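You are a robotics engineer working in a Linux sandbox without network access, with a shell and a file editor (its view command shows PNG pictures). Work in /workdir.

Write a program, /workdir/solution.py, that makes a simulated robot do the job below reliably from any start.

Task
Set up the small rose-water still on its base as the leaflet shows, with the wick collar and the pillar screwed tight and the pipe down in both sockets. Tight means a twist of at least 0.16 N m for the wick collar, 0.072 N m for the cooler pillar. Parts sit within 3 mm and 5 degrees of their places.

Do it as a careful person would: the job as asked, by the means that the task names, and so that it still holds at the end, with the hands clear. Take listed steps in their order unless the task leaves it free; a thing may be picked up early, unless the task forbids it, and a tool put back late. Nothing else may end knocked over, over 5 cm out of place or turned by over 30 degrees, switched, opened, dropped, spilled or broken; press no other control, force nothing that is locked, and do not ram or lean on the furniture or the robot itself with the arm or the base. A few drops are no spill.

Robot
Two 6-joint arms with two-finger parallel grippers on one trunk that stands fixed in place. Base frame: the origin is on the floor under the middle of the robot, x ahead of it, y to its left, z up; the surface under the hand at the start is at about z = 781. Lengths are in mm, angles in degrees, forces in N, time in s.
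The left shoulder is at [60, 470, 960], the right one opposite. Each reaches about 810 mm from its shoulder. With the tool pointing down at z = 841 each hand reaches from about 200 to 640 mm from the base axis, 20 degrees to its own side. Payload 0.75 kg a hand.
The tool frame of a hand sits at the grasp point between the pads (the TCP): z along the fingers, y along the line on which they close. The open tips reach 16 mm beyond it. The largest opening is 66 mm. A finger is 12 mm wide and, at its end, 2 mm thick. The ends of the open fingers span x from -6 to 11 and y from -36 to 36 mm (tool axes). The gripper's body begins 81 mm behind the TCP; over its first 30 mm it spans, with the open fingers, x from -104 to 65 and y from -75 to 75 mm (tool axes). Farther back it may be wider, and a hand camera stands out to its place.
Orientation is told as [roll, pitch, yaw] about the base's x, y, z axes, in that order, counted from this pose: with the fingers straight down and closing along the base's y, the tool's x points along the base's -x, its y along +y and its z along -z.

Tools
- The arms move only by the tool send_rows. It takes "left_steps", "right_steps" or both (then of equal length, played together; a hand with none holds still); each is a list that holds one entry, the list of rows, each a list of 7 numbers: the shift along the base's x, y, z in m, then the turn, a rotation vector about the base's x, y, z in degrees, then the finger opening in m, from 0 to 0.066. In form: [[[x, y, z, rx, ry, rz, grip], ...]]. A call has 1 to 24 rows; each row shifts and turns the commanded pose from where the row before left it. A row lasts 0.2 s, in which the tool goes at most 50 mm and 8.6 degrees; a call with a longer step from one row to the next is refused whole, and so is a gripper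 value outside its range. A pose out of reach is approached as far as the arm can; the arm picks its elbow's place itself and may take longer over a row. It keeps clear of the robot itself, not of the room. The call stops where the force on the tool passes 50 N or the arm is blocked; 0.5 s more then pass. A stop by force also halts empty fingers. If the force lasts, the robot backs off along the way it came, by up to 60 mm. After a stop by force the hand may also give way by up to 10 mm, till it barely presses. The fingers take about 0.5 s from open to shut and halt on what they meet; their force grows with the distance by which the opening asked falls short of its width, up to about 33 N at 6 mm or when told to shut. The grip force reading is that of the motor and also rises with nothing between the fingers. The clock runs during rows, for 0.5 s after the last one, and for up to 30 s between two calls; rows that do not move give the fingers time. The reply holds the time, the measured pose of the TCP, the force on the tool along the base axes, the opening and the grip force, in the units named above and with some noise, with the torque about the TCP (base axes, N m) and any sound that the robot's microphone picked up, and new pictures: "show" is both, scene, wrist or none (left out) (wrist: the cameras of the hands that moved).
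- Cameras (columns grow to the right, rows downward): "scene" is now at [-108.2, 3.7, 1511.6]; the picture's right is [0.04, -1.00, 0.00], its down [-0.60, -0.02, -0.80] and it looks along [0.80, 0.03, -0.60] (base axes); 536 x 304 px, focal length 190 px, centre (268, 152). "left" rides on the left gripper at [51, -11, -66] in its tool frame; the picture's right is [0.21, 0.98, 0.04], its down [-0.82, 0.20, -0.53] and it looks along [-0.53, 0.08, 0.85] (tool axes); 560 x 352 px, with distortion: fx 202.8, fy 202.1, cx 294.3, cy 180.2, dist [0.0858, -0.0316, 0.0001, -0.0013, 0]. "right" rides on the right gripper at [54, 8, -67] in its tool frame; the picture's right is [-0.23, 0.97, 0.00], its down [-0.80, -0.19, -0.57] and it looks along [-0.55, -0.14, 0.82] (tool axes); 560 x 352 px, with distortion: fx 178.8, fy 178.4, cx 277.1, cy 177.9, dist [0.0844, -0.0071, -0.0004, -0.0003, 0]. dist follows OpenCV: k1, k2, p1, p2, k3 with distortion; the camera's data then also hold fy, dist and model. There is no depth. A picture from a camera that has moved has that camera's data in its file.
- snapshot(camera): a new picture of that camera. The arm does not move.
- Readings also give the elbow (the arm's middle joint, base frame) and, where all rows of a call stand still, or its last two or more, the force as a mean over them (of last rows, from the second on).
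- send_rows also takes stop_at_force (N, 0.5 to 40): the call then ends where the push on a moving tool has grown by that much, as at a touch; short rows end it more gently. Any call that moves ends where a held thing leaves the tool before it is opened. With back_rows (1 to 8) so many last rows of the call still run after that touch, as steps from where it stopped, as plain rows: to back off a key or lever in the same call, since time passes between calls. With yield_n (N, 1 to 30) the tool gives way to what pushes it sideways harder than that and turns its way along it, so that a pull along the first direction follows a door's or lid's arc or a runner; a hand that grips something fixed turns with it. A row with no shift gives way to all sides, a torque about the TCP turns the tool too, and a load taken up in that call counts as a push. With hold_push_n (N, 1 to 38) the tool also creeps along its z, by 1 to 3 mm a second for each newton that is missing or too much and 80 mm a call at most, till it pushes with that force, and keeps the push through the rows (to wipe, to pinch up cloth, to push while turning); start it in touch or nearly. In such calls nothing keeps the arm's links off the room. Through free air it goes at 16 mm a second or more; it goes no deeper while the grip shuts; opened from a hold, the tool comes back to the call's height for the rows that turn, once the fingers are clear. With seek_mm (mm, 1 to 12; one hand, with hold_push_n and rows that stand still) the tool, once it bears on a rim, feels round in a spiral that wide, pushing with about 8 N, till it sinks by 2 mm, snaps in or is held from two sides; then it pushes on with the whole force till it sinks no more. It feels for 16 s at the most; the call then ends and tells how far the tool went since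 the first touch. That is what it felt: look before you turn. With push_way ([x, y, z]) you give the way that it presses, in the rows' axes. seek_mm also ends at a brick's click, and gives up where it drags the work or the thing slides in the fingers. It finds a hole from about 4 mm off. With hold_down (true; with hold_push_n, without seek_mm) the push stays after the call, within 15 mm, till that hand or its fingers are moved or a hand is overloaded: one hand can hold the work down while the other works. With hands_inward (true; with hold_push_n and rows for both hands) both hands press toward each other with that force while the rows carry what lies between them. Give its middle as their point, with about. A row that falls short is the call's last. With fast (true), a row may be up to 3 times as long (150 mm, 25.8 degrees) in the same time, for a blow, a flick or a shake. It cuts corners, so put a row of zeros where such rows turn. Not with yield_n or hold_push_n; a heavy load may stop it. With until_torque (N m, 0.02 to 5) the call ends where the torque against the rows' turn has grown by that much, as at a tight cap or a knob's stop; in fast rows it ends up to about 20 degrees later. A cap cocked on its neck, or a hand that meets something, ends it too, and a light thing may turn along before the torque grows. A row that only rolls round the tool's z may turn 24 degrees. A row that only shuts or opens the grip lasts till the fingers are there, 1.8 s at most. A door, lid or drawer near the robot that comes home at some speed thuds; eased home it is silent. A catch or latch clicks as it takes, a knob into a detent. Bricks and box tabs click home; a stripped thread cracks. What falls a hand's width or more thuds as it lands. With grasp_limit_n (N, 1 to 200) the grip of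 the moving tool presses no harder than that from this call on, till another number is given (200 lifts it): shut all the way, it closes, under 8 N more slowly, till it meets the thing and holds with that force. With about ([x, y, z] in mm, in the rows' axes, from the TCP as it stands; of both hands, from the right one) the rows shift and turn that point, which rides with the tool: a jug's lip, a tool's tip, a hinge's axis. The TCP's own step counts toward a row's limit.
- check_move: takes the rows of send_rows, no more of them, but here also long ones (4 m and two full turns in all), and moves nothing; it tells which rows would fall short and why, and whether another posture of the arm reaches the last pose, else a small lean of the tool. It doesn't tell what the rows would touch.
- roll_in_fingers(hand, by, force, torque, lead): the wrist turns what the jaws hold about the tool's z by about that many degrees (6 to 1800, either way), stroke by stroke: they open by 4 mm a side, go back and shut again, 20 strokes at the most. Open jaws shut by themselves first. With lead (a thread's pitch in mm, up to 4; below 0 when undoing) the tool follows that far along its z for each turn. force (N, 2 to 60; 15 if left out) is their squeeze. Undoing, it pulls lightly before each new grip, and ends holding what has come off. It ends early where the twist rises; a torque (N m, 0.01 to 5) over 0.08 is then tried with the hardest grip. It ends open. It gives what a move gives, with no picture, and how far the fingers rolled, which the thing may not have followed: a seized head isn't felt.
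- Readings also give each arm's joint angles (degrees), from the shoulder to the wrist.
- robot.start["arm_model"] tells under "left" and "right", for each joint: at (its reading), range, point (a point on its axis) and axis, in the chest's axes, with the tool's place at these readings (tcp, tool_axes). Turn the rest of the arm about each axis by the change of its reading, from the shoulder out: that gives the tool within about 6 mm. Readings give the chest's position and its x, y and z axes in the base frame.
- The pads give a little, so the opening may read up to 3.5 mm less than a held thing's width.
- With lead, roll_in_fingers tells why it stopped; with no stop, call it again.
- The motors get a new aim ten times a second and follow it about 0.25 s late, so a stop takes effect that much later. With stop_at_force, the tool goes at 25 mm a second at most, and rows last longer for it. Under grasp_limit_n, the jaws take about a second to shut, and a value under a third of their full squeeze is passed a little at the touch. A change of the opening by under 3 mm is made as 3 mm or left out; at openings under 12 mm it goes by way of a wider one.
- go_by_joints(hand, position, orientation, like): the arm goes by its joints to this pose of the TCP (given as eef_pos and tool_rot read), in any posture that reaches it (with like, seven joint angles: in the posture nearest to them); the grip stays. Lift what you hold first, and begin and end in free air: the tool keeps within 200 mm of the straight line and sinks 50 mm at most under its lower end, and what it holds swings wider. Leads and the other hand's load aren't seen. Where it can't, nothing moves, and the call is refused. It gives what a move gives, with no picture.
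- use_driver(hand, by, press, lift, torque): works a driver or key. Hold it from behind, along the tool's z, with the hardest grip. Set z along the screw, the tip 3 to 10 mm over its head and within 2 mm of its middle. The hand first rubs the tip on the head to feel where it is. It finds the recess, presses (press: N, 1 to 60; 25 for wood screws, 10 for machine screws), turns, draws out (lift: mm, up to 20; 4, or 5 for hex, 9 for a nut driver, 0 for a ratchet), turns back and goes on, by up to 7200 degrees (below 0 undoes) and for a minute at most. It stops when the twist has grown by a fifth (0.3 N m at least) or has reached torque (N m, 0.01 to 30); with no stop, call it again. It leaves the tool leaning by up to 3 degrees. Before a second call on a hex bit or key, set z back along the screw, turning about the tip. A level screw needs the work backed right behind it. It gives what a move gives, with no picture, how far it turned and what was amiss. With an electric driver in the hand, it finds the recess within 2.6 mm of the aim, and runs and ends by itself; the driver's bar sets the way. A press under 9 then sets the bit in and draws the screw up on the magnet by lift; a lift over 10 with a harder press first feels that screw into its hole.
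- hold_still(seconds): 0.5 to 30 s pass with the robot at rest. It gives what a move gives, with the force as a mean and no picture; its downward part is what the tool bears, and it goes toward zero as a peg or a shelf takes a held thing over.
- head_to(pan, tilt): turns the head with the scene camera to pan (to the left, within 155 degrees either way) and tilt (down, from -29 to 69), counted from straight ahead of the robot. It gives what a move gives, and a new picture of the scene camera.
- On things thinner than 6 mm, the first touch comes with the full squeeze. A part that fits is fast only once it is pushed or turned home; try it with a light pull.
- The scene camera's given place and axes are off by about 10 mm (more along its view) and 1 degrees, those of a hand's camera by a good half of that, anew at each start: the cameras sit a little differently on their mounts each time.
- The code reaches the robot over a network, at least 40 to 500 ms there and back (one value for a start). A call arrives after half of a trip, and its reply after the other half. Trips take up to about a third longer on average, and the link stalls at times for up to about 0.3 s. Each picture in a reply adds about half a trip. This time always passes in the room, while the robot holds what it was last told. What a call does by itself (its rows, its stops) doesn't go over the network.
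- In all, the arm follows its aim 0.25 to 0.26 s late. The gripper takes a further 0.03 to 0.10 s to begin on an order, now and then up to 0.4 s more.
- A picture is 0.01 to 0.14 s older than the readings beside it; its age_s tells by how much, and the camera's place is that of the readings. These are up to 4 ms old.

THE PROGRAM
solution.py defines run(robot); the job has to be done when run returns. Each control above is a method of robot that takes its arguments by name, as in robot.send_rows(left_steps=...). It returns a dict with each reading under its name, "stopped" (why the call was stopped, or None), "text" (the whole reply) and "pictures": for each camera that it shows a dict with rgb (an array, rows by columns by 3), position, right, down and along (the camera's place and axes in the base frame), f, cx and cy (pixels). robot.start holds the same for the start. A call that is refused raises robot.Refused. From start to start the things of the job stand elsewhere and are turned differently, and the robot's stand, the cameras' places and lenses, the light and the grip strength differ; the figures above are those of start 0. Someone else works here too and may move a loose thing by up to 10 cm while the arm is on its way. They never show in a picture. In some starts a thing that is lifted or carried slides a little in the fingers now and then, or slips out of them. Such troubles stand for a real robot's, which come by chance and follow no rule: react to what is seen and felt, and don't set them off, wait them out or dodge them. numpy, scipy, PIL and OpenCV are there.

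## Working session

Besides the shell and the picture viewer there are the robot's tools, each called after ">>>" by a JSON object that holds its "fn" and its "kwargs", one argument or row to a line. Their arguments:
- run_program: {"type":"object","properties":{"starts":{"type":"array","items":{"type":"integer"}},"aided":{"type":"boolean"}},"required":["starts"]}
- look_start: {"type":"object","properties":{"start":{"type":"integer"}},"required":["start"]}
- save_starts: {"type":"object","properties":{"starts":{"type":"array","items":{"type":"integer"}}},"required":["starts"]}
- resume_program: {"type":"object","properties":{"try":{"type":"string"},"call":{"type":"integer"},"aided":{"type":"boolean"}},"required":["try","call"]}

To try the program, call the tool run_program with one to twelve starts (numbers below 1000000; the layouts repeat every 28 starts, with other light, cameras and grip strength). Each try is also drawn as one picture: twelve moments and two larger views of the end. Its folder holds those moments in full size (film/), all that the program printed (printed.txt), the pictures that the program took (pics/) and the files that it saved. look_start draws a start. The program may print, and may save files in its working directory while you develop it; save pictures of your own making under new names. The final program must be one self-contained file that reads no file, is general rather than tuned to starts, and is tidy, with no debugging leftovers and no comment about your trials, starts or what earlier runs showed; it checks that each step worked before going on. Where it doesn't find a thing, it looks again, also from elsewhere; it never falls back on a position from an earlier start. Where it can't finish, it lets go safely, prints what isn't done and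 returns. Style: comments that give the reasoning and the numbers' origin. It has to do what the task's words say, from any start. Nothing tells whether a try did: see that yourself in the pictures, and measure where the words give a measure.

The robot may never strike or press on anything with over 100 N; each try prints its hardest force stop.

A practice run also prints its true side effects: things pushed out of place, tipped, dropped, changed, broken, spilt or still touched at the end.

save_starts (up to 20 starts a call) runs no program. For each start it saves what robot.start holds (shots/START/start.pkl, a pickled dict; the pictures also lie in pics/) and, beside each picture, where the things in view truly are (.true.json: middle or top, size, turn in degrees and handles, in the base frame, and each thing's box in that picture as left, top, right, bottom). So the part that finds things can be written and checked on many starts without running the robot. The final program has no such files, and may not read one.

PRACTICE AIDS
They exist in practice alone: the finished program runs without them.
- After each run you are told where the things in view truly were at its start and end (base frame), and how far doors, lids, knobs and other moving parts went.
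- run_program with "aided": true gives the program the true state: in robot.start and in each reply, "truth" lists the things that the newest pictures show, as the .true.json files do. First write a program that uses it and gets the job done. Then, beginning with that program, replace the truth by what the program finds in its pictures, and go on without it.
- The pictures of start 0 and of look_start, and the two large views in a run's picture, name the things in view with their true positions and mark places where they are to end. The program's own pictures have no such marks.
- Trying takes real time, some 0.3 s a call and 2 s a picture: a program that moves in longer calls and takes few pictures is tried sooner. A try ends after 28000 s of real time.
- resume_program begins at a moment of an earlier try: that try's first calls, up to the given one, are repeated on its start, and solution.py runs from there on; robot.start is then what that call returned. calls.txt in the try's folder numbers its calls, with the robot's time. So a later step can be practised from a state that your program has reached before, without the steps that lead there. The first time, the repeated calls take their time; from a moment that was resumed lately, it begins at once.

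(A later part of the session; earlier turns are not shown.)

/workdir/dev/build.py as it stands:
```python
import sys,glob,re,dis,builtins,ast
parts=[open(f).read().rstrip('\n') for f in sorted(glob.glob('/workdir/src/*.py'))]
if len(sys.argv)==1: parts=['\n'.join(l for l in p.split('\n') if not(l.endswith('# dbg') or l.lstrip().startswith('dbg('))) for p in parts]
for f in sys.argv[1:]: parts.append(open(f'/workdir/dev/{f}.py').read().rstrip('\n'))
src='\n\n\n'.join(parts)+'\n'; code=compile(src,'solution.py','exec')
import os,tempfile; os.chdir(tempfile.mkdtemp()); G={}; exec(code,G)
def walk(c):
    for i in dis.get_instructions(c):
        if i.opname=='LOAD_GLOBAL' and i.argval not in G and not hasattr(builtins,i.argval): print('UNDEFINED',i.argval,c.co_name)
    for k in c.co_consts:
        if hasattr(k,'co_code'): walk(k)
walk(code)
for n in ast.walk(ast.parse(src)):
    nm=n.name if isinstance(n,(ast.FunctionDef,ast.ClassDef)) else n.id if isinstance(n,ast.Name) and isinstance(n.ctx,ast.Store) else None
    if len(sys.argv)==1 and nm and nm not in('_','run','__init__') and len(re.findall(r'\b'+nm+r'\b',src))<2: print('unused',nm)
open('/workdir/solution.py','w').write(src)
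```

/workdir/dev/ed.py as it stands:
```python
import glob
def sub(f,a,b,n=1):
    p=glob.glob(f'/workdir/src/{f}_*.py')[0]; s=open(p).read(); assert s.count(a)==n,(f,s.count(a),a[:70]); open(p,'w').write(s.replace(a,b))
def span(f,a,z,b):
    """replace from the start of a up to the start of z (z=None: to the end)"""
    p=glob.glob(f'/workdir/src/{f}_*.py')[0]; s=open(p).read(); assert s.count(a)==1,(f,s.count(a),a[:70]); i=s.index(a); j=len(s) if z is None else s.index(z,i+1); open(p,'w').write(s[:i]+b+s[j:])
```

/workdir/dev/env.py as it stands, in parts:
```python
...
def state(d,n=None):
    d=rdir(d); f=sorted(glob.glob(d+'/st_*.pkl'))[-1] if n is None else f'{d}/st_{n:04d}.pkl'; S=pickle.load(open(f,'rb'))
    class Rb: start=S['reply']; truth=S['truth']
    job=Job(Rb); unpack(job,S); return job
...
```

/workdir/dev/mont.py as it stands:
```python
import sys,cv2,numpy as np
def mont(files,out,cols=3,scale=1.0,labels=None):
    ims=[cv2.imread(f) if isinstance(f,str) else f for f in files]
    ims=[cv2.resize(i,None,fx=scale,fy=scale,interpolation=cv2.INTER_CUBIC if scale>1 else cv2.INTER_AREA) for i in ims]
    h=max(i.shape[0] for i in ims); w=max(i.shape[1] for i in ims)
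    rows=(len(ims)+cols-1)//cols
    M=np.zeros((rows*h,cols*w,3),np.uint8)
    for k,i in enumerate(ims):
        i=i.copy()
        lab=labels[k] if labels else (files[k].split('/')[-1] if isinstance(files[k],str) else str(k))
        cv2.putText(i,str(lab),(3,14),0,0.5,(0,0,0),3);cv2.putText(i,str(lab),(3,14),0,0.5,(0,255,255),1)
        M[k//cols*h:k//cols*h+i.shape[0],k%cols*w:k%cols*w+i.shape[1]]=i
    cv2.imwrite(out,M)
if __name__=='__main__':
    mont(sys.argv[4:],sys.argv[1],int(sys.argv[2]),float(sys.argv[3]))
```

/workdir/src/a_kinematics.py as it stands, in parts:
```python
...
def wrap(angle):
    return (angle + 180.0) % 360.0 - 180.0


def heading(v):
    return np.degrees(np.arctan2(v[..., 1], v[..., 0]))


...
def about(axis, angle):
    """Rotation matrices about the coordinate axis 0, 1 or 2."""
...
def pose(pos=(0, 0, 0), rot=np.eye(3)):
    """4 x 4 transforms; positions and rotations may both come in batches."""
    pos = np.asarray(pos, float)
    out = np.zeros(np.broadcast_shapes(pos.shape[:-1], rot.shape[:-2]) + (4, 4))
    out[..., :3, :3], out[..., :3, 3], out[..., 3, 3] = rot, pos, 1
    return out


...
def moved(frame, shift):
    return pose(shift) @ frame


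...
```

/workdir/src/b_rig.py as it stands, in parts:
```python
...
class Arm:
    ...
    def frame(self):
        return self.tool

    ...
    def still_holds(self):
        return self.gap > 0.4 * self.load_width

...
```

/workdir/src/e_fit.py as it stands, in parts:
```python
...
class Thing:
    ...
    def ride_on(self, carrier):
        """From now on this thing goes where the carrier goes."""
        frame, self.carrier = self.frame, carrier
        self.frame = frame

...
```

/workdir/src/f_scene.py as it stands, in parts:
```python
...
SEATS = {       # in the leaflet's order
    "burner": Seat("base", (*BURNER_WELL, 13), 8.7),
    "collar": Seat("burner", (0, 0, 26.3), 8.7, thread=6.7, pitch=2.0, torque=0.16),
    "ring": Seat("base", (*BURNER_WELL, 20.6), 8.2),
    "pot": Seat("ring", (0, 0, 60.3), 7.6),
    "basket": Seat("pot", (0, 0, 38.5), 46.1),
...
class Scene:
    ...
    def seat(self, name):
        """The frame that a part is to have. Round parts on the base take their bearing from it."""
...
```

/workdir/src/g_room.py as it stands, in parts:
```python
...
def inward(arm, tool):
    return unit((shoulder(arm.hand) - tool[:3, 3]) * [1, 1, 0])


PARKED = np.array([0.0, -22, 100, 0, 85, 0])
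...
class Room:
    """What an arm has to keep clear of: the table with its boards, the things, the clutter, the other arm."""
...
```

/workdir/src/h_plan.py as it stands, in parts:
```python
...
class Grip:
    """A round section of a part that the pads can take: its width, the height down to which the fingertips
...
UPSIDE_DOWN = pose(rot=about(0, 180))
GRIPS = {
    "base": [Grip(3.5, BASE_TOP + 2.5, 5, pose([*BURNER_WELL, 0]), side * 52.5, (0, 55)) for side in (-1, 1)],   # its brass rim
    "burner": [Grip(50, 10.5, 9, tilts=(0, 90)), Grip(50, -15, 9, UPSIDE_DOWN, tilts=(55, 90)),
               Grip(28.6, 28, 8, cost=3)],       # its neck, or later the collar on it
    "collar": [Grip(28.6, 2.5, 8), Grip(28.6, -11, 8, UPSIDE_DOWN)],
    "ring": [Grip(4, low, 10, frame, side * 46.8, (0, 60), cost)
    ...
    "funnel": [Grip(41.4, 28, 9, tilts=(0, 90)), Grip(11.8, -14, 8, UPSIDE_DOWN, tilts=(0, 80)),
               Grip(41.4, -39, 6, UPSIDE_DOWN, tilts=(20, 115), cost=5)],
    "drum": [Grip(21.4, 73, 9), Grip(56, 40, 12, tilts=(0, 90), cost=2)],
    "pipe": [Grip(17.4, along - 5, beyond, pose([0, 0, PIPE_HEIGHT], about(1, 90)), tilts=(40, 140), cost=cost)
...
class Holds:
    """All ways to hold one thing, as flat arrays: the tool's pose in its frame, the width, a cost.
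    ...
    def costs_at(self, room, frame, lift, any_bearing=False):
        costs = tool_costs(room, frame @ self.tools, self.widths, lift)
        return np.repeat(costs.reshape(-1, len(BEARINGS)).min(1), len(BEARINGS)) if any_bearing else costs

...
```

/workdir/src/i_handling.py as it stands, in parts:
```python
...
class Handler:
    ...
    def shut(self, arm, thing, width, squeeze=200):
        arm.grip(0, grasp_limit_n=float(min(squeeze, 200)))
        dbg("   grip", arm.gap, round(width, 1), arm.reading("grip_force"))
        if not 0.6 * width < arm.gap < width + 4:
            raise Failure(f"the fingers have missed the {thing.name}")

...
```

```bash
cd /workdir/dev; cat /tmp/m2.txt; cat > f2.py <<'EOF'
from env import *
job=state('039s17',14); sc=job.scene; th=sc.things['funnel']; arm=job.rig.arms['left']
for n in list(SEATS)[:8]: sc.things[n].frame=sc.seat(n); sc.things[n].ride_on(sc.things[SEATS[n].parent])
F=th.frame; c=th.middle; rad=-inward(arm,F)
def table():
  for d in (0,-40):
    out=[]
    for yaw in range(0,360,20):
        th.frame=pose(c+[0,0,0],about(2,yaw))@pose(-c)@F
        if d: th.frame=moved(th.frame,[-40,-55,0])
        H=Holds(th); k=H.cost+H.costs_at(Room(sc,arm,th,PARKED),th.frame,40); out.append(f"{wrap(heading(th.frame[:3,2])-heading(rad)):.0f}:{k.min():.0f}/{H.widths[k.argmin()]:.0f}")
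    print(' '.join(out))
table()
GRIPS['funnel']+=[Grip(1,30,7,aside=s*20.4,tilts=(0,70),cost=6) for s in (-1,1)]
table()
EOF
python3 f2.py
```

```text
-60:43/42 -40:14/42 -20:7/42 -0:7/42 20:7/42 40:11/42 60:23/42 80:71/42 100:77/42 120:inf/42 140:8/42 160:1/42 180:1/42 -160:1/42 -140:8/42 -120:inf/42 -100:inf/42 -80:122/42
-60:inf/42 -40:56/42 -20:8/42 -0:8/42 20:10/42 40:96/42 60:inf/42 80:inf/42 100:inf/42 120:inf/42 140:16/42 160:inf/42 180:inf/42 -160:inf/42 -140:inf/42 -120:inf/42 -100:inf/42 -80:inf/42
-60:43/42 -40:14/42 -20:7/42 -0:7/42 20:7/42 40:11/42 60:23/42 80:71/42 100:8/1 120:8/1 140:7/1 160:1/42 180:1/42 -160:1/42 -140:7/1 -120:7/1 -100:14/1 -80:122/42
-60:inf/42 -40:56/42 -20:8/42 -0:8/42 20:10/42 40:96/42 60:inf/42 80:9/1 100:8/1 120:8/1 140:7/1 160:7/1 180:8/1 -160:7/1 -140:9/1 -120:14/1 -100:9/1 -80:inf/42
```

```bash
cd /workdir/dev; python3 - <<'EOF'
from ed import *
sub('h','''Grip(41.4, -39, 6, UPSIDE_DOWN, tilts=(20, 115), cost=5)],''','''Grip(41.4, -39, 6, UPSIDE_DOWN, tilts=(20, 115), cost=5)]
              + [Grip(1.5, 30, 8, aside=side * 20.2, cost=12) for side in (-1, 1)],       # its wall''')
sub('i','if not 0.6 * width < arm.gap < width + 4:','if not 0.6 * width - 1 < arm.gap < width + 4:')
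sub('b','return self.gap > 0.4 * self.load_width','return self.gap > 0.5 * self.load_width - 0.8')
EOF
cd ..; pgrep -f mock.py; tail -5 /tmp/mock_21:pipe.txt; python3 dev/build.py rec; python3 dev/mock.py 21:pipe > /tmp/m2.txt 2>&1 & python3 dev/mock.py 17:drum; wait; cat /tmp/m2.txt; grep -h "^drum\|^funnel\|route\|^pipe" /tmp/mock_21:pipe.txt /tmp/mock_17:drum.txt
```

```text
   review drum 0.86 7377 [ 0.2 -0.1  0.  -0.  -0.1 -0. ]
   review pipe 0.94 3169 [-0.  -0.   0.1  0.   0.  -0. ]
== seat pipe call 1021 t 1457.4
FAIL pipe no hand can bring the pipe to its place 1021
== end  call 1021 t 1457.4
## 17:drum
   DROP drum [526. -48. 842.] 30.0
Starting over with the drum: the drum has slipped out of the fingers.
Starting over with the drum: the fingers have missed the drum.
The still is set up.
   1378 sim s 194 s 492 MB; not home: []
## 21:pipe
   DROP pipe [ 461. -201.  808.] 87.0
Starting over with the pipe: the pipe has slipped out of the fingers.
The still is set up.
   1236 sim s 175 s 474 MB; not home: []
funnel 0.0 [('right', 43, 0)]
drum 33.3 [('left', 22, 40), ('right', 58, 80)]
pipe 36.5 [('left', 18, 73), ('right', 18, 51)]
pipe 25.2 [('right', 18, 81)]
funnel 55.2 [('left', 2, 45), ('right', 42, 90)]
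drum 31.8 [('left', 22, 35), ('right', 57, 85)]
drum 67.6 [('right', 22, 45), ('left', 57, 85), ('right', 22, 65)]
   route 0.34 [4. 4.]
drum 52.1 [('right', 22, 45), ('left', 57, 90), ('right', 22, 45)]
pipe 2.2 [('left', 18, 52)]
```

```bash
cd /workdir; cp solution.py old/solution_040.py; (nohup sh -c 'while true; do free -m | awk "/Mem/{print \$3,\$7}"; sleep 5; done' > /tmp/mem.txt 2>&1 &) ; free -m; cat /sys/fs/cgroup/memory.max 2>/dev/null
```

```text
               total        used        free      shared  buff/cache   available
Mem:            3984         348        3471          13         399        3635
Swap:              0           0           0
```

>>> {"fn": "run_program", "kwargs": {
  "starts": [2,3,5,14,16,17,20,24],
  "aided": true
}}

```text
start 2: the program ran to its end; ended at 1874 s after 1290 calls; force stops 0; side effects: none; picture: runs/040_start2/film.png
truly, at the start (base frame, mm): still base middle [571.0, 68.0, 794.0], turned -64.0 degrees; spirit burner middle [604.0, -314.0, 818.0], turned -12.0 degrees; stove ring middle [530.0, -200.0, 834.0], turned 151.0 degrees; still pot middle [666.0, -171.0, 842.0], turned -112.0 degrees; petal basket middle [526.0, -329.0, 829.0], turned 129.0 degrees; onion head middle [681.0, -325.0, 840.0], turned 4.0 degrees; receiver bottle middle [393.0, 261.0, 836.0], turned -83.0 degrees; drip funnel middle [420.0, -253.0, 791.0], turned 21.0 degrees; cooler drum middle [451.0, 429.0, 830.0], turned -70.0 degrees; swan neck pipe middle [569.0, 410.0, 823.0], turned -70.0 degrees; wick collar middle [380.0, 325.0, 812.0], turned -8.0 degrees; cooler pillar middle [526.0, 319.0, 862.0], turned -92.0 degrees; still cooler board middle [467.0, 374.0, 802.0], turned -70.0 degrees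; still pot board middle [604.0, -255.0, 789.0], turned -79.0 degrees
truly, at the end (base frame, mm): still base middle [542.0, 33.0, 794.0], turned -77.0 degrees; spirit burner middle [525.0, 102.0, 808.0], turned 24.0 degrees; stove ring middle [526.0, 103.0, 831.0], turned -110.0 degrees; still pot middle [527.0, 103.0, 900.0], turned -63.0 degrees; onion head middle [528.0, 102.0, 972.0], turned -8.0 degrees; receiver bottle middle [562.0, -55.0, 827.0], turned 177.0 degrees; drip funnel middle [561.0, -56.0, 868.0], turned -106.0 degrees; cooler drum middle [580.0, -51.0, 941.0], turned -77.0 degrees; swan neck pipe middle [543.0, 23.0, 1010.0], turned -79.0 degrees; wick collar middle [525.0, 102.0, 829.0], turned 74.0 degrees; cooler pillar middle [616.0, -43.0, 877.0], turned -49.0 degrees; still cooler board middle [467.0, 374.0, 802.0], turned -70.0 degrees; small green t-shirt middle [319.0, 774.0, 813.0], its own corners (two of the hem, then the upper outer ends) [[310.0, 722.0, 786.0], [301.0, 788.0, 785.0], [280.0, 853.0, 785.0], [370.0, 718.0, 785.0]], the middle of its top edge [321.0, 831.0, 806.0], 20% lying open
truly, parts that move: kitchen scale tare button slides from 0 (shut) to 2 (open) mm: -0 at the start, -0 to -0 on the way, -0 at the end
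Starting over with the pillar: the pillar does not go into its seat.
The still is set up.

start 3: the program ran to its end; ended at 1311 s after 914 calls; force stops 0; side effects: none; picture: runs/040_start3/film.png
truly, at the start (base frame, mm): still base middle [518.0, 74.0, 803.0], turned -101.0 degrees; spirit burner middle [329.0, 317.0, 826.0], turned 108.0 degrees; stove ring middle [322.0, 475.0, 842.0], turned -101.0 degrees; still pot middle [511.0, 462.0, 850.0], turned -154.0 degrees; petal basket middle [400.0, 316.0, 837.0], turned -62.0 degrees; onion head middle [513.0, 323.0, 848.0], turned -49.0 degrees; receiver bottle middle [439.0, -326.0, 845.0], turned 3.0 degrees; drip funnel middle [339.0, -228.0, 800.0], turned -7.0 degrees; cooler drum middle [513.0, -210.0, 839.0], turned -85.0 degrees; swan neck pipe middle [623.0, -258.0, 832.0], turned -85.0 degrees; wick collar middle [402.0, -268.0, 821.0], turned 73.0 degrees; cooler pillar middle [558.0, -336.0, 871.0], turned 45.0 degrees; still cooler board middle [513.0, -267.0, 811.0], turned -85.0 degrees; still pot board middle [425.0, 411.0, 797.0], turned -81.0 degrees
truly, at the end (base frame, mm): still base middle [519.0, 71.0, 803.0], turned -101.0 degrees; spirit burner middle [532.0, 142.0, 816.0], turned 158.0 degrees; stove ring middle [533.0, 141.0, 840.0], turned -106.0 degrees; still pot middle [533.0, 142.0, 909.0], turned 156.0 degrees; onion head middle [532.0, 143.0, 982.0], turned -48.0 degrees; receiver bottle middle [502.0, -18.0, 835.0], turned 67.0 degrees; drip funnel middle [502.0, -18.0, 877.0], turned 164.0 degrees; cooler drum middle [521.0, -21.0, 952.0], turned -102.0 degrees; swan neck pipe middle [516.0, 62.0, 1021.0], turned -102.0 degrees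; wick collar middle [532.0, 142.0, 838.0], turned -6.0 degrees; cooler pillar middle [557.0, -29.0, 887.0], turned -47.0 degrees; still pot board middle [425.0, 411.0, 797.0], turned -81.0 degrees; still cooler board middle [514.0, -267.0, 811.0], turned -85.0 degrees; small green t-shirt middle [361.0, 780.0, 821.0], its own corners (two of the hem, then the upper outer ends) [[345.0, 730.0, 794.0], [344.0, 796.0, 793.0], [332.0, 863.0, 794.0], [404.0, 718.0, 794.0]], the middle of its top edge [370.0, 836.0, 814.0], 20% lying open; small wicker basket middle [355.0, 778.0, 824.0], turned -85.0 degrees
truly, parts that move: kitchen scale tare button slides from 0 (shut) to 2 (open) mm: -0 at the start, -0 to -0 on the way, -0 at the end
Starting over with the collar: a pose was out of reach.
The still is set up.

start 5: the program ran to its end; ended at 1313 s after 945 calls; force stops 0; side effects: none; picture: runs/040_start5/film.png
truly, at the start (base frame, mm): still base middle [547.0, 42.0, 795.0], turned -99.0 degrees; spirit burner middle [342.0, 310.0, 820.0], turned 140.0 degrees; stove ring middle [359.0, 478.0, 837.0], turned -167.0 degrees; still pot middle [542.0, 445.0, 845.0], turned -93.0 degrees; petal basket middle [459.0, 298.0, 832.0], turned 125.0 degrees; onion head middle [561.0, 308.0, 843.0], turned 43.0 degrees; receiver bottle middle [484.0, -381.0, 838.0], turned -144.0 degrees; drip funnel middle [370.0, -247.0, 791.0], turned -37.0 degrees; cooler drum middle [548.0, -234.0, 832.0], turned -84.0 degrees; swan neck pipe middle [664.0, -283.0, 824.0], turned -84.0 degrees; wick collar middle [431.0, -335.0, 813.0], turned 160.0 degrees; cooler pillar middle [597.0, -365.0, 865.0], turned -54.0 degrees; still pot board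 middle [470.0, 403.0, 789.0], turned -91.0 degrees; still cooler board middle [550.0, -294.0, 803.0], turned -84.0 degrees
truly, at the end (base frame, mm): still base middle [521.0, 36.0, 795.0], turned -109.0 degrees; stove ring middle [545.0, 108.0, 833.0], turned 82.0 degrees; still pot middle [546.0, 107.0, 905.0], turned -107.0 degrees; onion head middle [545.0, 106.0, 981.0], turned 45.0 degrees; receiver bottle middle [491.0, -53.0, 828.0], turned -84.0 degrees; drip funnel middle [491.0, -53.0, 872.0], turned 162.0 degrees; cooler drum middle [509.0, -60.0, 949.0], turned -109.0 degrees; swan neck pipe middle [517.0, 27.0, 1021.0], turned -110.0 degrees; cooler pillar middle [546.0, -72.0, 882.0], turned -157.0 degrees; still pot board middle [470.0, 403.0, 789.0], turned -91.0 degrees; small green t-shirt middle [383.0, 751.0, 812.0], its own corners (two of the hem, then the upper outer ends) [[368.0, 701.0, 785.0], [367.0, 766.0, 785.0], [354.0, 833.0, 785.0], [427.0, 690.0, 785.0]], the middle of its top edge [392.0, 807.0, 805.0], 20% lying open; small wicker basket middle [378.0, 749.0, 815.0], turned -84.0 degrees; still cooler board middle [550.0, -294.0, 803.0], turned -84.0 degrees; saffron mortar middle [598.0, 625.0, 812.0], turned -28.0 degrees
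truly, parts that move: kitchen scale tare button slides from 0 (shut) to 2 (open) mm: -0 at the start, -0 to -0 on the way, -0 at the end
The still is set up.

start 14: the program ran to its end; ended at 2024 s after 1278 calls; force stops 0; side effects: none; picture: runs/040_start14/film.png
truly, at the start (base frame, mm): still base middle [509.0, 107.0, 803.0], turned -80.0 degrees; spirit burner middle [396.0, 338.0, 828.0], turned 137.0 degrees; stove ring middle [380.0, 511.0, 844.0], turned -14.0 degrees; still pot middle [523.0, 488.0, 851.0], turned 46.0 degrees; petal basket middle [465.0, 332.0, 839.0], turned 106.0 degrees; onion head middle [545.0, 375.0, 849.0], turned 79.0 degrees; receiver bottle middle [383.0, -286.0, 845.0], turned -4.0 degrees; drip funnel middle [328.0, -161.0, 807.0], turned -13.0 degrees; cooler drum middle [503.0, -155.0, 839.0], turned -92.0 degrees; swan neck pipe middle [605.0, -215.0, 832.0], turned -92.0 degrees; wick collar middle [408.0, -203.0, 821.0], turned 167.0 degrees; cooler pillar middle [532.0, -284.0, 870.0], turned 175.0 degrees; still cooler board middle [497.0, -212.0, 811.0], turned -92.0 degrees; still pot board middle [475.0, 433.0, 799.0], turned -86.0 degrees
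truly, at the end (base frame, mm): still base middle [496.0, 78.0, 803.0], turned -80.0 degrees; stove ring middle [485.0, 147.0, 840.0], turned -102.0 degrees; still pot middle [485.0, 147.0, 908.0], turned -29.0 degrees; onion head middle [484.0, 147.0, 980.0], turned 0.0 degrees; receiver bottle middle [511.0, -11.0, 835.0], turned 87.0 degrees; cooler drum middle [524.0, -1.0, 940.0], turned -77.0 degrees; swan neck pipe middle [605.0, -215.0, 832.0], turned -92.0 degrees; still pot board middle [475.0, 433.0, 799.0], turned -86.0 degrees; still cooler board middle [497.0, -212.0, 811.0], turned -92.0 degrees
truly, parts that move: kitchen scale tare button slides from 0 (shut) to 2 (open) mm: -0 at the start, -0 to -0 on the way, -0 at the end; pepper mill drawer slides from 0 (shut) to 70 (open) mm: -0 at the start, -0 to -0 on the way, -0 at the end
Starting over with the collar: the burner has slipped out of the fingers.
Starting over with the collar: the collar is not where it was.
Starting over with the drum: the drum does not sit right.
Starting over with the drum: the drum is nowhere to be seen.
Starting over with the drum: the drum is not where it was.
Starting over with the drum: the fingers have missed the drum.
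Starting over with the drum: the fingers have missed the drum.
Stopped: the fingers have missed the drum. Not done: seat the drum, seat the pipe.

start 16: the program crashed; ended at 500 s after 302 calls; force stops 0; side effects: none; picture: runs/040_start16/film.png
truly, at the start (base frame, mm): still base middle [547.0, 23.0, 804.0], turned -91.0 degrees; spirit burner middle [687.0, -174.0, 826.0], turned -172.0 degrees; stove ring middle [685.0, -337.0, 843.0], turned -41.0 degrees; still pot middle [530.0, -377.0, 851.0], turned 49.0 degrees; petal basket middle [598.0, -202.0, 838.0], turned 115.0 degrees; onion head middle [514.0, -237.0, 849.0], turned -56.0 degrees; receiver bottle middle [525.0, 495.0, 847.0], turned -178.0 degrees; drip funnel middle [411.0, -262.0, 807.0], turned -79.0 degrees; cooler drum middle [521.0, 349.0, 841.0], turned 122.0 degrees; swan neck pipe middle [393.0, 329.0, 828.0], turned 119.0 degrees; wick collar middle [587.0, 439.0, 822.0], turned -4.0 degrees; cooler pillar middle [417.0, 436.0, 873.0], turned 172.0 degrees; still cooler board middle [491.0, 399.0, 812.0], turned 125.0 degrees
truly, at the end (base frame, mm): still base middle [547.0, 23.0, 804.0], turned -91.0 degrees; spirit burner middle [548.0, 96.0, 818.0], turned -98.0 degrees; stove ring middle [685.0, -337.0, 843.0], turned -41.0 degrees; still pot middle [530.0, -377.0, 851.0], turned 49.0 degrees; petal basket middle [598.0, -202.0, 838.0], turned 115.0 degrees; onion head middle [514.0, -237.0, 849.0], turned -56.0 degrees; receiver bottle middle [525.0, 495.0, 847.0], turned -178.0 degrees; drip funnel middle [411.0, -262.0, 807.0], turned -79.0 degrees; cooler drum middle [521.0, 349.0, 841.0], turned 122.0 degrees; swan neck pipe middle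 [393.0, 329.0, 828.0], turned 119.0 degrees; wick collar middle [548.0, 96.0, 840.0], turned -115.0 degrees; cooler pillar middle [417.0, 436.0, 873.0], turned 172.0 degrees; still cooler board middle [491.0, 399.0, 812.0], turned 125.0 degrees; still pot board middle [593.0, -290.0, 798.0], turned 104.0 degrees; sugar loaf middle [973.0, 122.0, 901.0], turned 66.0 degrees; leaflet middle [900.0, -188.0, 920.0], turned -69.0 degrees
truly, parts that move: kitchen scale tare button slides from 0 (shut) to 2 (open) mm: -0 at the start, -0 to -0 on the way, -0 at the end
Traceback (most recent call last):
  File "solution.py", line 2162, in run
    job.work()
    ~~~~~~~~^^
  File "solution.py", line 2147, in work
    step(name)
    ~~~~^^^^^^
  File "solution.py", line 2067, in seat
    arm = self.place(thing)
  File "solution.py", line 1858, in place
    self.set_down(thing)
    ~~~~~~~~~~~~~^^^^^^^
  File "solution.py", line 1898, in set_down
    arm = self.fetch(thing, hold_for(frames[costs.argmin()], 45))
                                            ~~~~~~~~~~~~^^
ValueError: attempt to get argmin of an empty sequence

start 17: the program ran to its end; ended at 2464 s after 1616 calls; force stops 0; side effects: none; picture: runs/040_start17/film.png
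truly, at the start (base frame, mm): still base middle [471.0, -28.0, 805.0], turned -85.0 degrees; spirit burner middle [476.0, -267.0, 831.0], turned -99.0 degrees; stove ring middle [517.0, -420.0, 847.0], turned 136.0 degrees; still pot middle [342.0, -382.0, 855.0], turned 71.0 degrees; petal basket middle [540.0, -264.0, 842.0], turned 103.0 degrees; onion head middle [369.0, -278.0, 853.0], turned 15.0 degrees; receiver bottle middle [623.0, 367.0, 848.0], turned -38.0 degrees; drip funnel middle [712.0, 256.0, 802.0], turned -40.0 degrees; cooler drum middle [510.0, 237.0, 843.0], turned 77.0 degrees; swan neck pipe middle [413.0, 314.0, 835.0], turned 80.0 degrees; cooler pillar middle [499.0, 374.0, 875.0], turned 14.0 degrees; small green t-shirt middle [493.0, 708.0, 823.0], its own corners (two of the hem, then the upper outer ends) [[469.0, 662.0, 796.0], [480.0, 727.0, 796.0], [481.0, 795.0, 796.0], [525.0, 639.0, 796.0]], the middle of its top edge [513.0, 761.0, 816.0], 20% lying open; small wicker basket middle [488.0, 707.0, 826.0], turned -95.0 degrees; still pot board middle [446.0, -349.0, 800.0], turned 85.0 degrees
truly, at the end (base frame, mm): still base middle [471.0, -31.0, 805.0], turned -85.0 degrees; spirit burner middle [466.0, 42.0, 819.0], turned 4.0 degrees; stove ring middle [466.0, 43.0, 844.0], turned -115.0 degrees; still pot middle [466.0, 43.0, 914.0], turned 179.0 degrees; onion head middle [465.0, 43.0, 989.0], turned 125.0 degrees; receiver bottle middle [479.0, -124.0, 839.0], turned 24.0 degrees; drip funnel middle [479.0, -125.0, 881.0], turned -22.0 degrees; cooler drum middle [497.0, -121.0, 968.0], turned -87.0 degrees; swan neck pipe middle [413.0, 314.0, 835.0], turned 80.0 degrees; cooler pillar middle [535.0, -120.0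, 891.0], turned -122.0 degrees; still pot board middle [446.0, -349.0, 800.0], turned 86.0 degrees; still cooler board middle [524.0, 295.0, 813.0], turned 80.0 degrees; small green t-shirt middle [493.0, 708.0, 823.0], its own corners (two of the hem, then the upper outer ends) [[469.0, 662.0, 796.0], [480.0, 727.0, 796.0], [481.0, 795.0, 796.0], [525.0, 639.0, 796.0]], the middle of its top edge [513.0, 761.0, 816.0], 20% lying open; small wicker basket middle [488.0, 707.0, 826.0], turned -95.0 degrees
truly, parts that move: kitchen scale tare button slides from 0 (shut) to 2 (open) mm: -0 at the start, -0 to -0 on the way, -0 at the end
Starting over with the burner: the ring seems to have moved.
Starting over with the drum: the drum does not sit right.
Starting over with the drum: the drum does not sit right.
Starting over with the drum: the drum does not sit right.
Starting over with the drum: a move would leave the right arm's reach.
Starting over with the drum: the drum does not sit right.
Stopped: the drum does not sit right. Not done: seat the drum, seat the pipe.

start 20: the program ran to its end; ended at 2121 s after 1473 calls; force stops 0; side effects: rs cooler on the floor; picture: runs/040_start20/film.png
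truly, at the start (base frame, mm): still base middle [553.0, 84.0, 802.0], turned -69.0 degrees; spirit burner middle [479.0, 341.0, 826.0], turned -106.0 degrees; stove ring middle [345.0, 431.0, 842.0], turned -58.0 degrees; still pot middle [488.0, 501.0, 850.0], turned 31.0 degrees; petal basket middle [405.0, 280.0, 837.0], turned 121.0 degrees; onion head middle [544.0, 391.0, 848.0], turned 34.0 degrees; receiver bottle middle [528.0, -344.0, 843.0], turned -114.0 degrees; drip funnel middle [510.0, -221.0, 811.0], turned -78.0 degrees; cooler drum middle [613.0, -210.0, 838.0], turned -81.0 degrees; swan neck pipe middle [726.0, -250.0, 830.0], turned -81.0 degrees; wick collar middle [494.0, -294.0, 819.0], turned 63.0 degrees; cooler pillar middle [666.0, -331.0, 869.0], turned 62.0 degrees; still pot board middle [462.0, 409.0, 797.0], turned -61.0 degrees; still cooler board middle [618.0, -267.0, 809.0], turned -81.0 degrees
truly, at the end (base frame, mm): still base middle [544.0, 57.0, 802.0], turned -73.0 degrees; spirit burner middle [523.0, 124.0, 815.0], turned -112.0 degrees; stove ring middle [522.0, 125.0, 839.0], turned -110.0 degrees; still pot middle [521.0, 125.0, 907.0], turned 10.0 degrees; onion head middle [521.0, 126.0, 979.0], turned 21.0 degrees; receiver bottle middle [571.0, -30.0, 834.0], turned -120.0 degrees; drip funnel middle [570.0, -30.0, 875.0], turned -112.0 degrees; cooler drum middle [773.0, -124.0, 36.0], turned -117.0 degrees; swan neck pipe middle [726.0, -249.0, 830.0], turned -81.0 degrees; cooler pillar middle [623.0, -13.0, 884.0], turned -131.0 degrees; still pot board middle [462.0, 409.0, 797.0], turned -61.0 degrees; small green t-shirt middle [320.0, 776.0, 820.0], its own corners (two of the hem, then the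 upper outer ends) [[312.0, 724.0, 793.0], [302.0, 789.0, 793.0], [280.0, 854.0, 793.0], [372.0, 721.0, 793.0]], the middle of its top edge [322.0, 833.0, 813.0], 20% lying open; small wicker basket middle [315.0, 773.0, 823.0], turned -77.0 degrees
truly, parts that move: kitchen scale tare button slides from 0 (shut) to 2 (open) mm: -0 at the start, -0 to -0 on the way, -0 at the end; pepper mill drawer slides from 0 (shut) to 70 (open) mm: -0 at the start, -0 to -0 on the way, -0 at the end
Starting over with the pillar: the pillar does not go into its seat.
Starting over with the drum: the drum does not sit right.
Starting over with the drum: the drum does not sit right.
Starting over with the drum: the drum does not sit right.
Starting over with the drum: something was heard to fall.
Starting over with the drum: the drum is nowhere to be seen.
Stopped: the drum is not where it was. Not done: seat the drum, seat the pipe.

start 24: the program ran to its end; ended at 1543 s after 1082 calls; force stops 0; side effects: none; picture: runs/040_start24/film.png
truly, at the start (base frame, mm): still base middle [510.0, -21.0, 791.0], turned -107.0 degrees; spirit burner middle [515.0, -288.0, 817.0], turned 36.0 degrees; stove ring middle [498.0, -419.0, 833.0], turned -85.0 degrees; still pot middle [323.0, -391.0, 841.0], turned 166.0 degrees; petal basket middle [424.0, -285.0, 828.0], turned 50.0 degrees; onion head middle [338.0, -279.0, 839.0], turned -86.0 degrees; receiver bottle middle [572.0, 480.0, 834.0], turned 154.0 degrees; drip funnel middle [632.0, 335.0, 801.0], turned -65.0 degrees; cooler drum middle [526.0, 317.0, 829.0], turned 102.0 degrees; swan neck pipe middle [407.0, 351.0, 821.0], turned 102.0 degrees; wick collar middle [600.0, 402.0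, 809.0], turned -65.0 degrees; cooler pillar middle [464.0, 439.0, 861.0], turned -68.0 degrees; still cooler board middle [518.0, 375.0, 799.0], turned 102.0 degrees; still pot board middle [413.0, -352.0, 786.0], turned 83.0 degrees
truly, at the end (base frame, mm): still base middle [503.0, -27.0, 791.0], turned -110.0 degrees; stove ring middle [528.0, 43.0, 830.0], turned -113.0 degrees; still pot middle [529.0, 43.0, 900.0], turned -95.0 degrees; onion head middle [528.0, 42.0, 975.0], turned -169.0 degrees; receiver bottle middle [471.0, -115.0, 825.0], turned 18.0 degrees; drip funnel middle [472.0, -116.0, 867.0], turned -19.0 degrees; cooler drum middle [490.0, -121.0, 944.0], turned -110.0 degrees; swan neck pipe middle [499.0, -36.0, 1014.0], turned -111.0 degrees; cooler pillar middle [526.0, -134.0, 877.0], turned 77.0 degrees; still pot board middle [413.0, -352.0, 786.0], turned 83.0 degrees; still cooler board middle [518.0, 375.0, 799.0], turned 102.0 degrees; small green t-shirt middle [482.0, 726.0, 809.0], its own corners (two of the hem, then the upper outer ends) [[457.0, 680.0, 782.0], [469.0, 745.0, 781.0], [471.0, 813.0, 782.0], [513.0, 657.0, 782.0]], the middle of its top edge [502.0, 779.0, 802.0], 20% lying open; small wicker basket middle [477.0, 725.0, 812.0], turned -96.0 degrees
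truly, parts that move: kitchen scale tare button slides from 0 (shut) to 2 (open) mm: -0 at the start, -0 to -0 on the way, -0 at the end
The still is set up.
```

```bash
cd /workdir; sort -k1 -n /tmp/mem.txt | tail -3; pkill -f "free -m"; wc -l src/*.py
```

```text
2240 1743
2243 1740
2300 1683
   157 src/a_kinematics.py
   182 src/b_rig.py
   214 src/c_camera.py
   145 src/d_shapes.py
   188 src/e_fit.py
   259 src/f_scene.py
   121 src/g_room.py
   326 src/h_plan.py
   297 src/i_handling.py
   265 src/j_job.py
  2154 total
```

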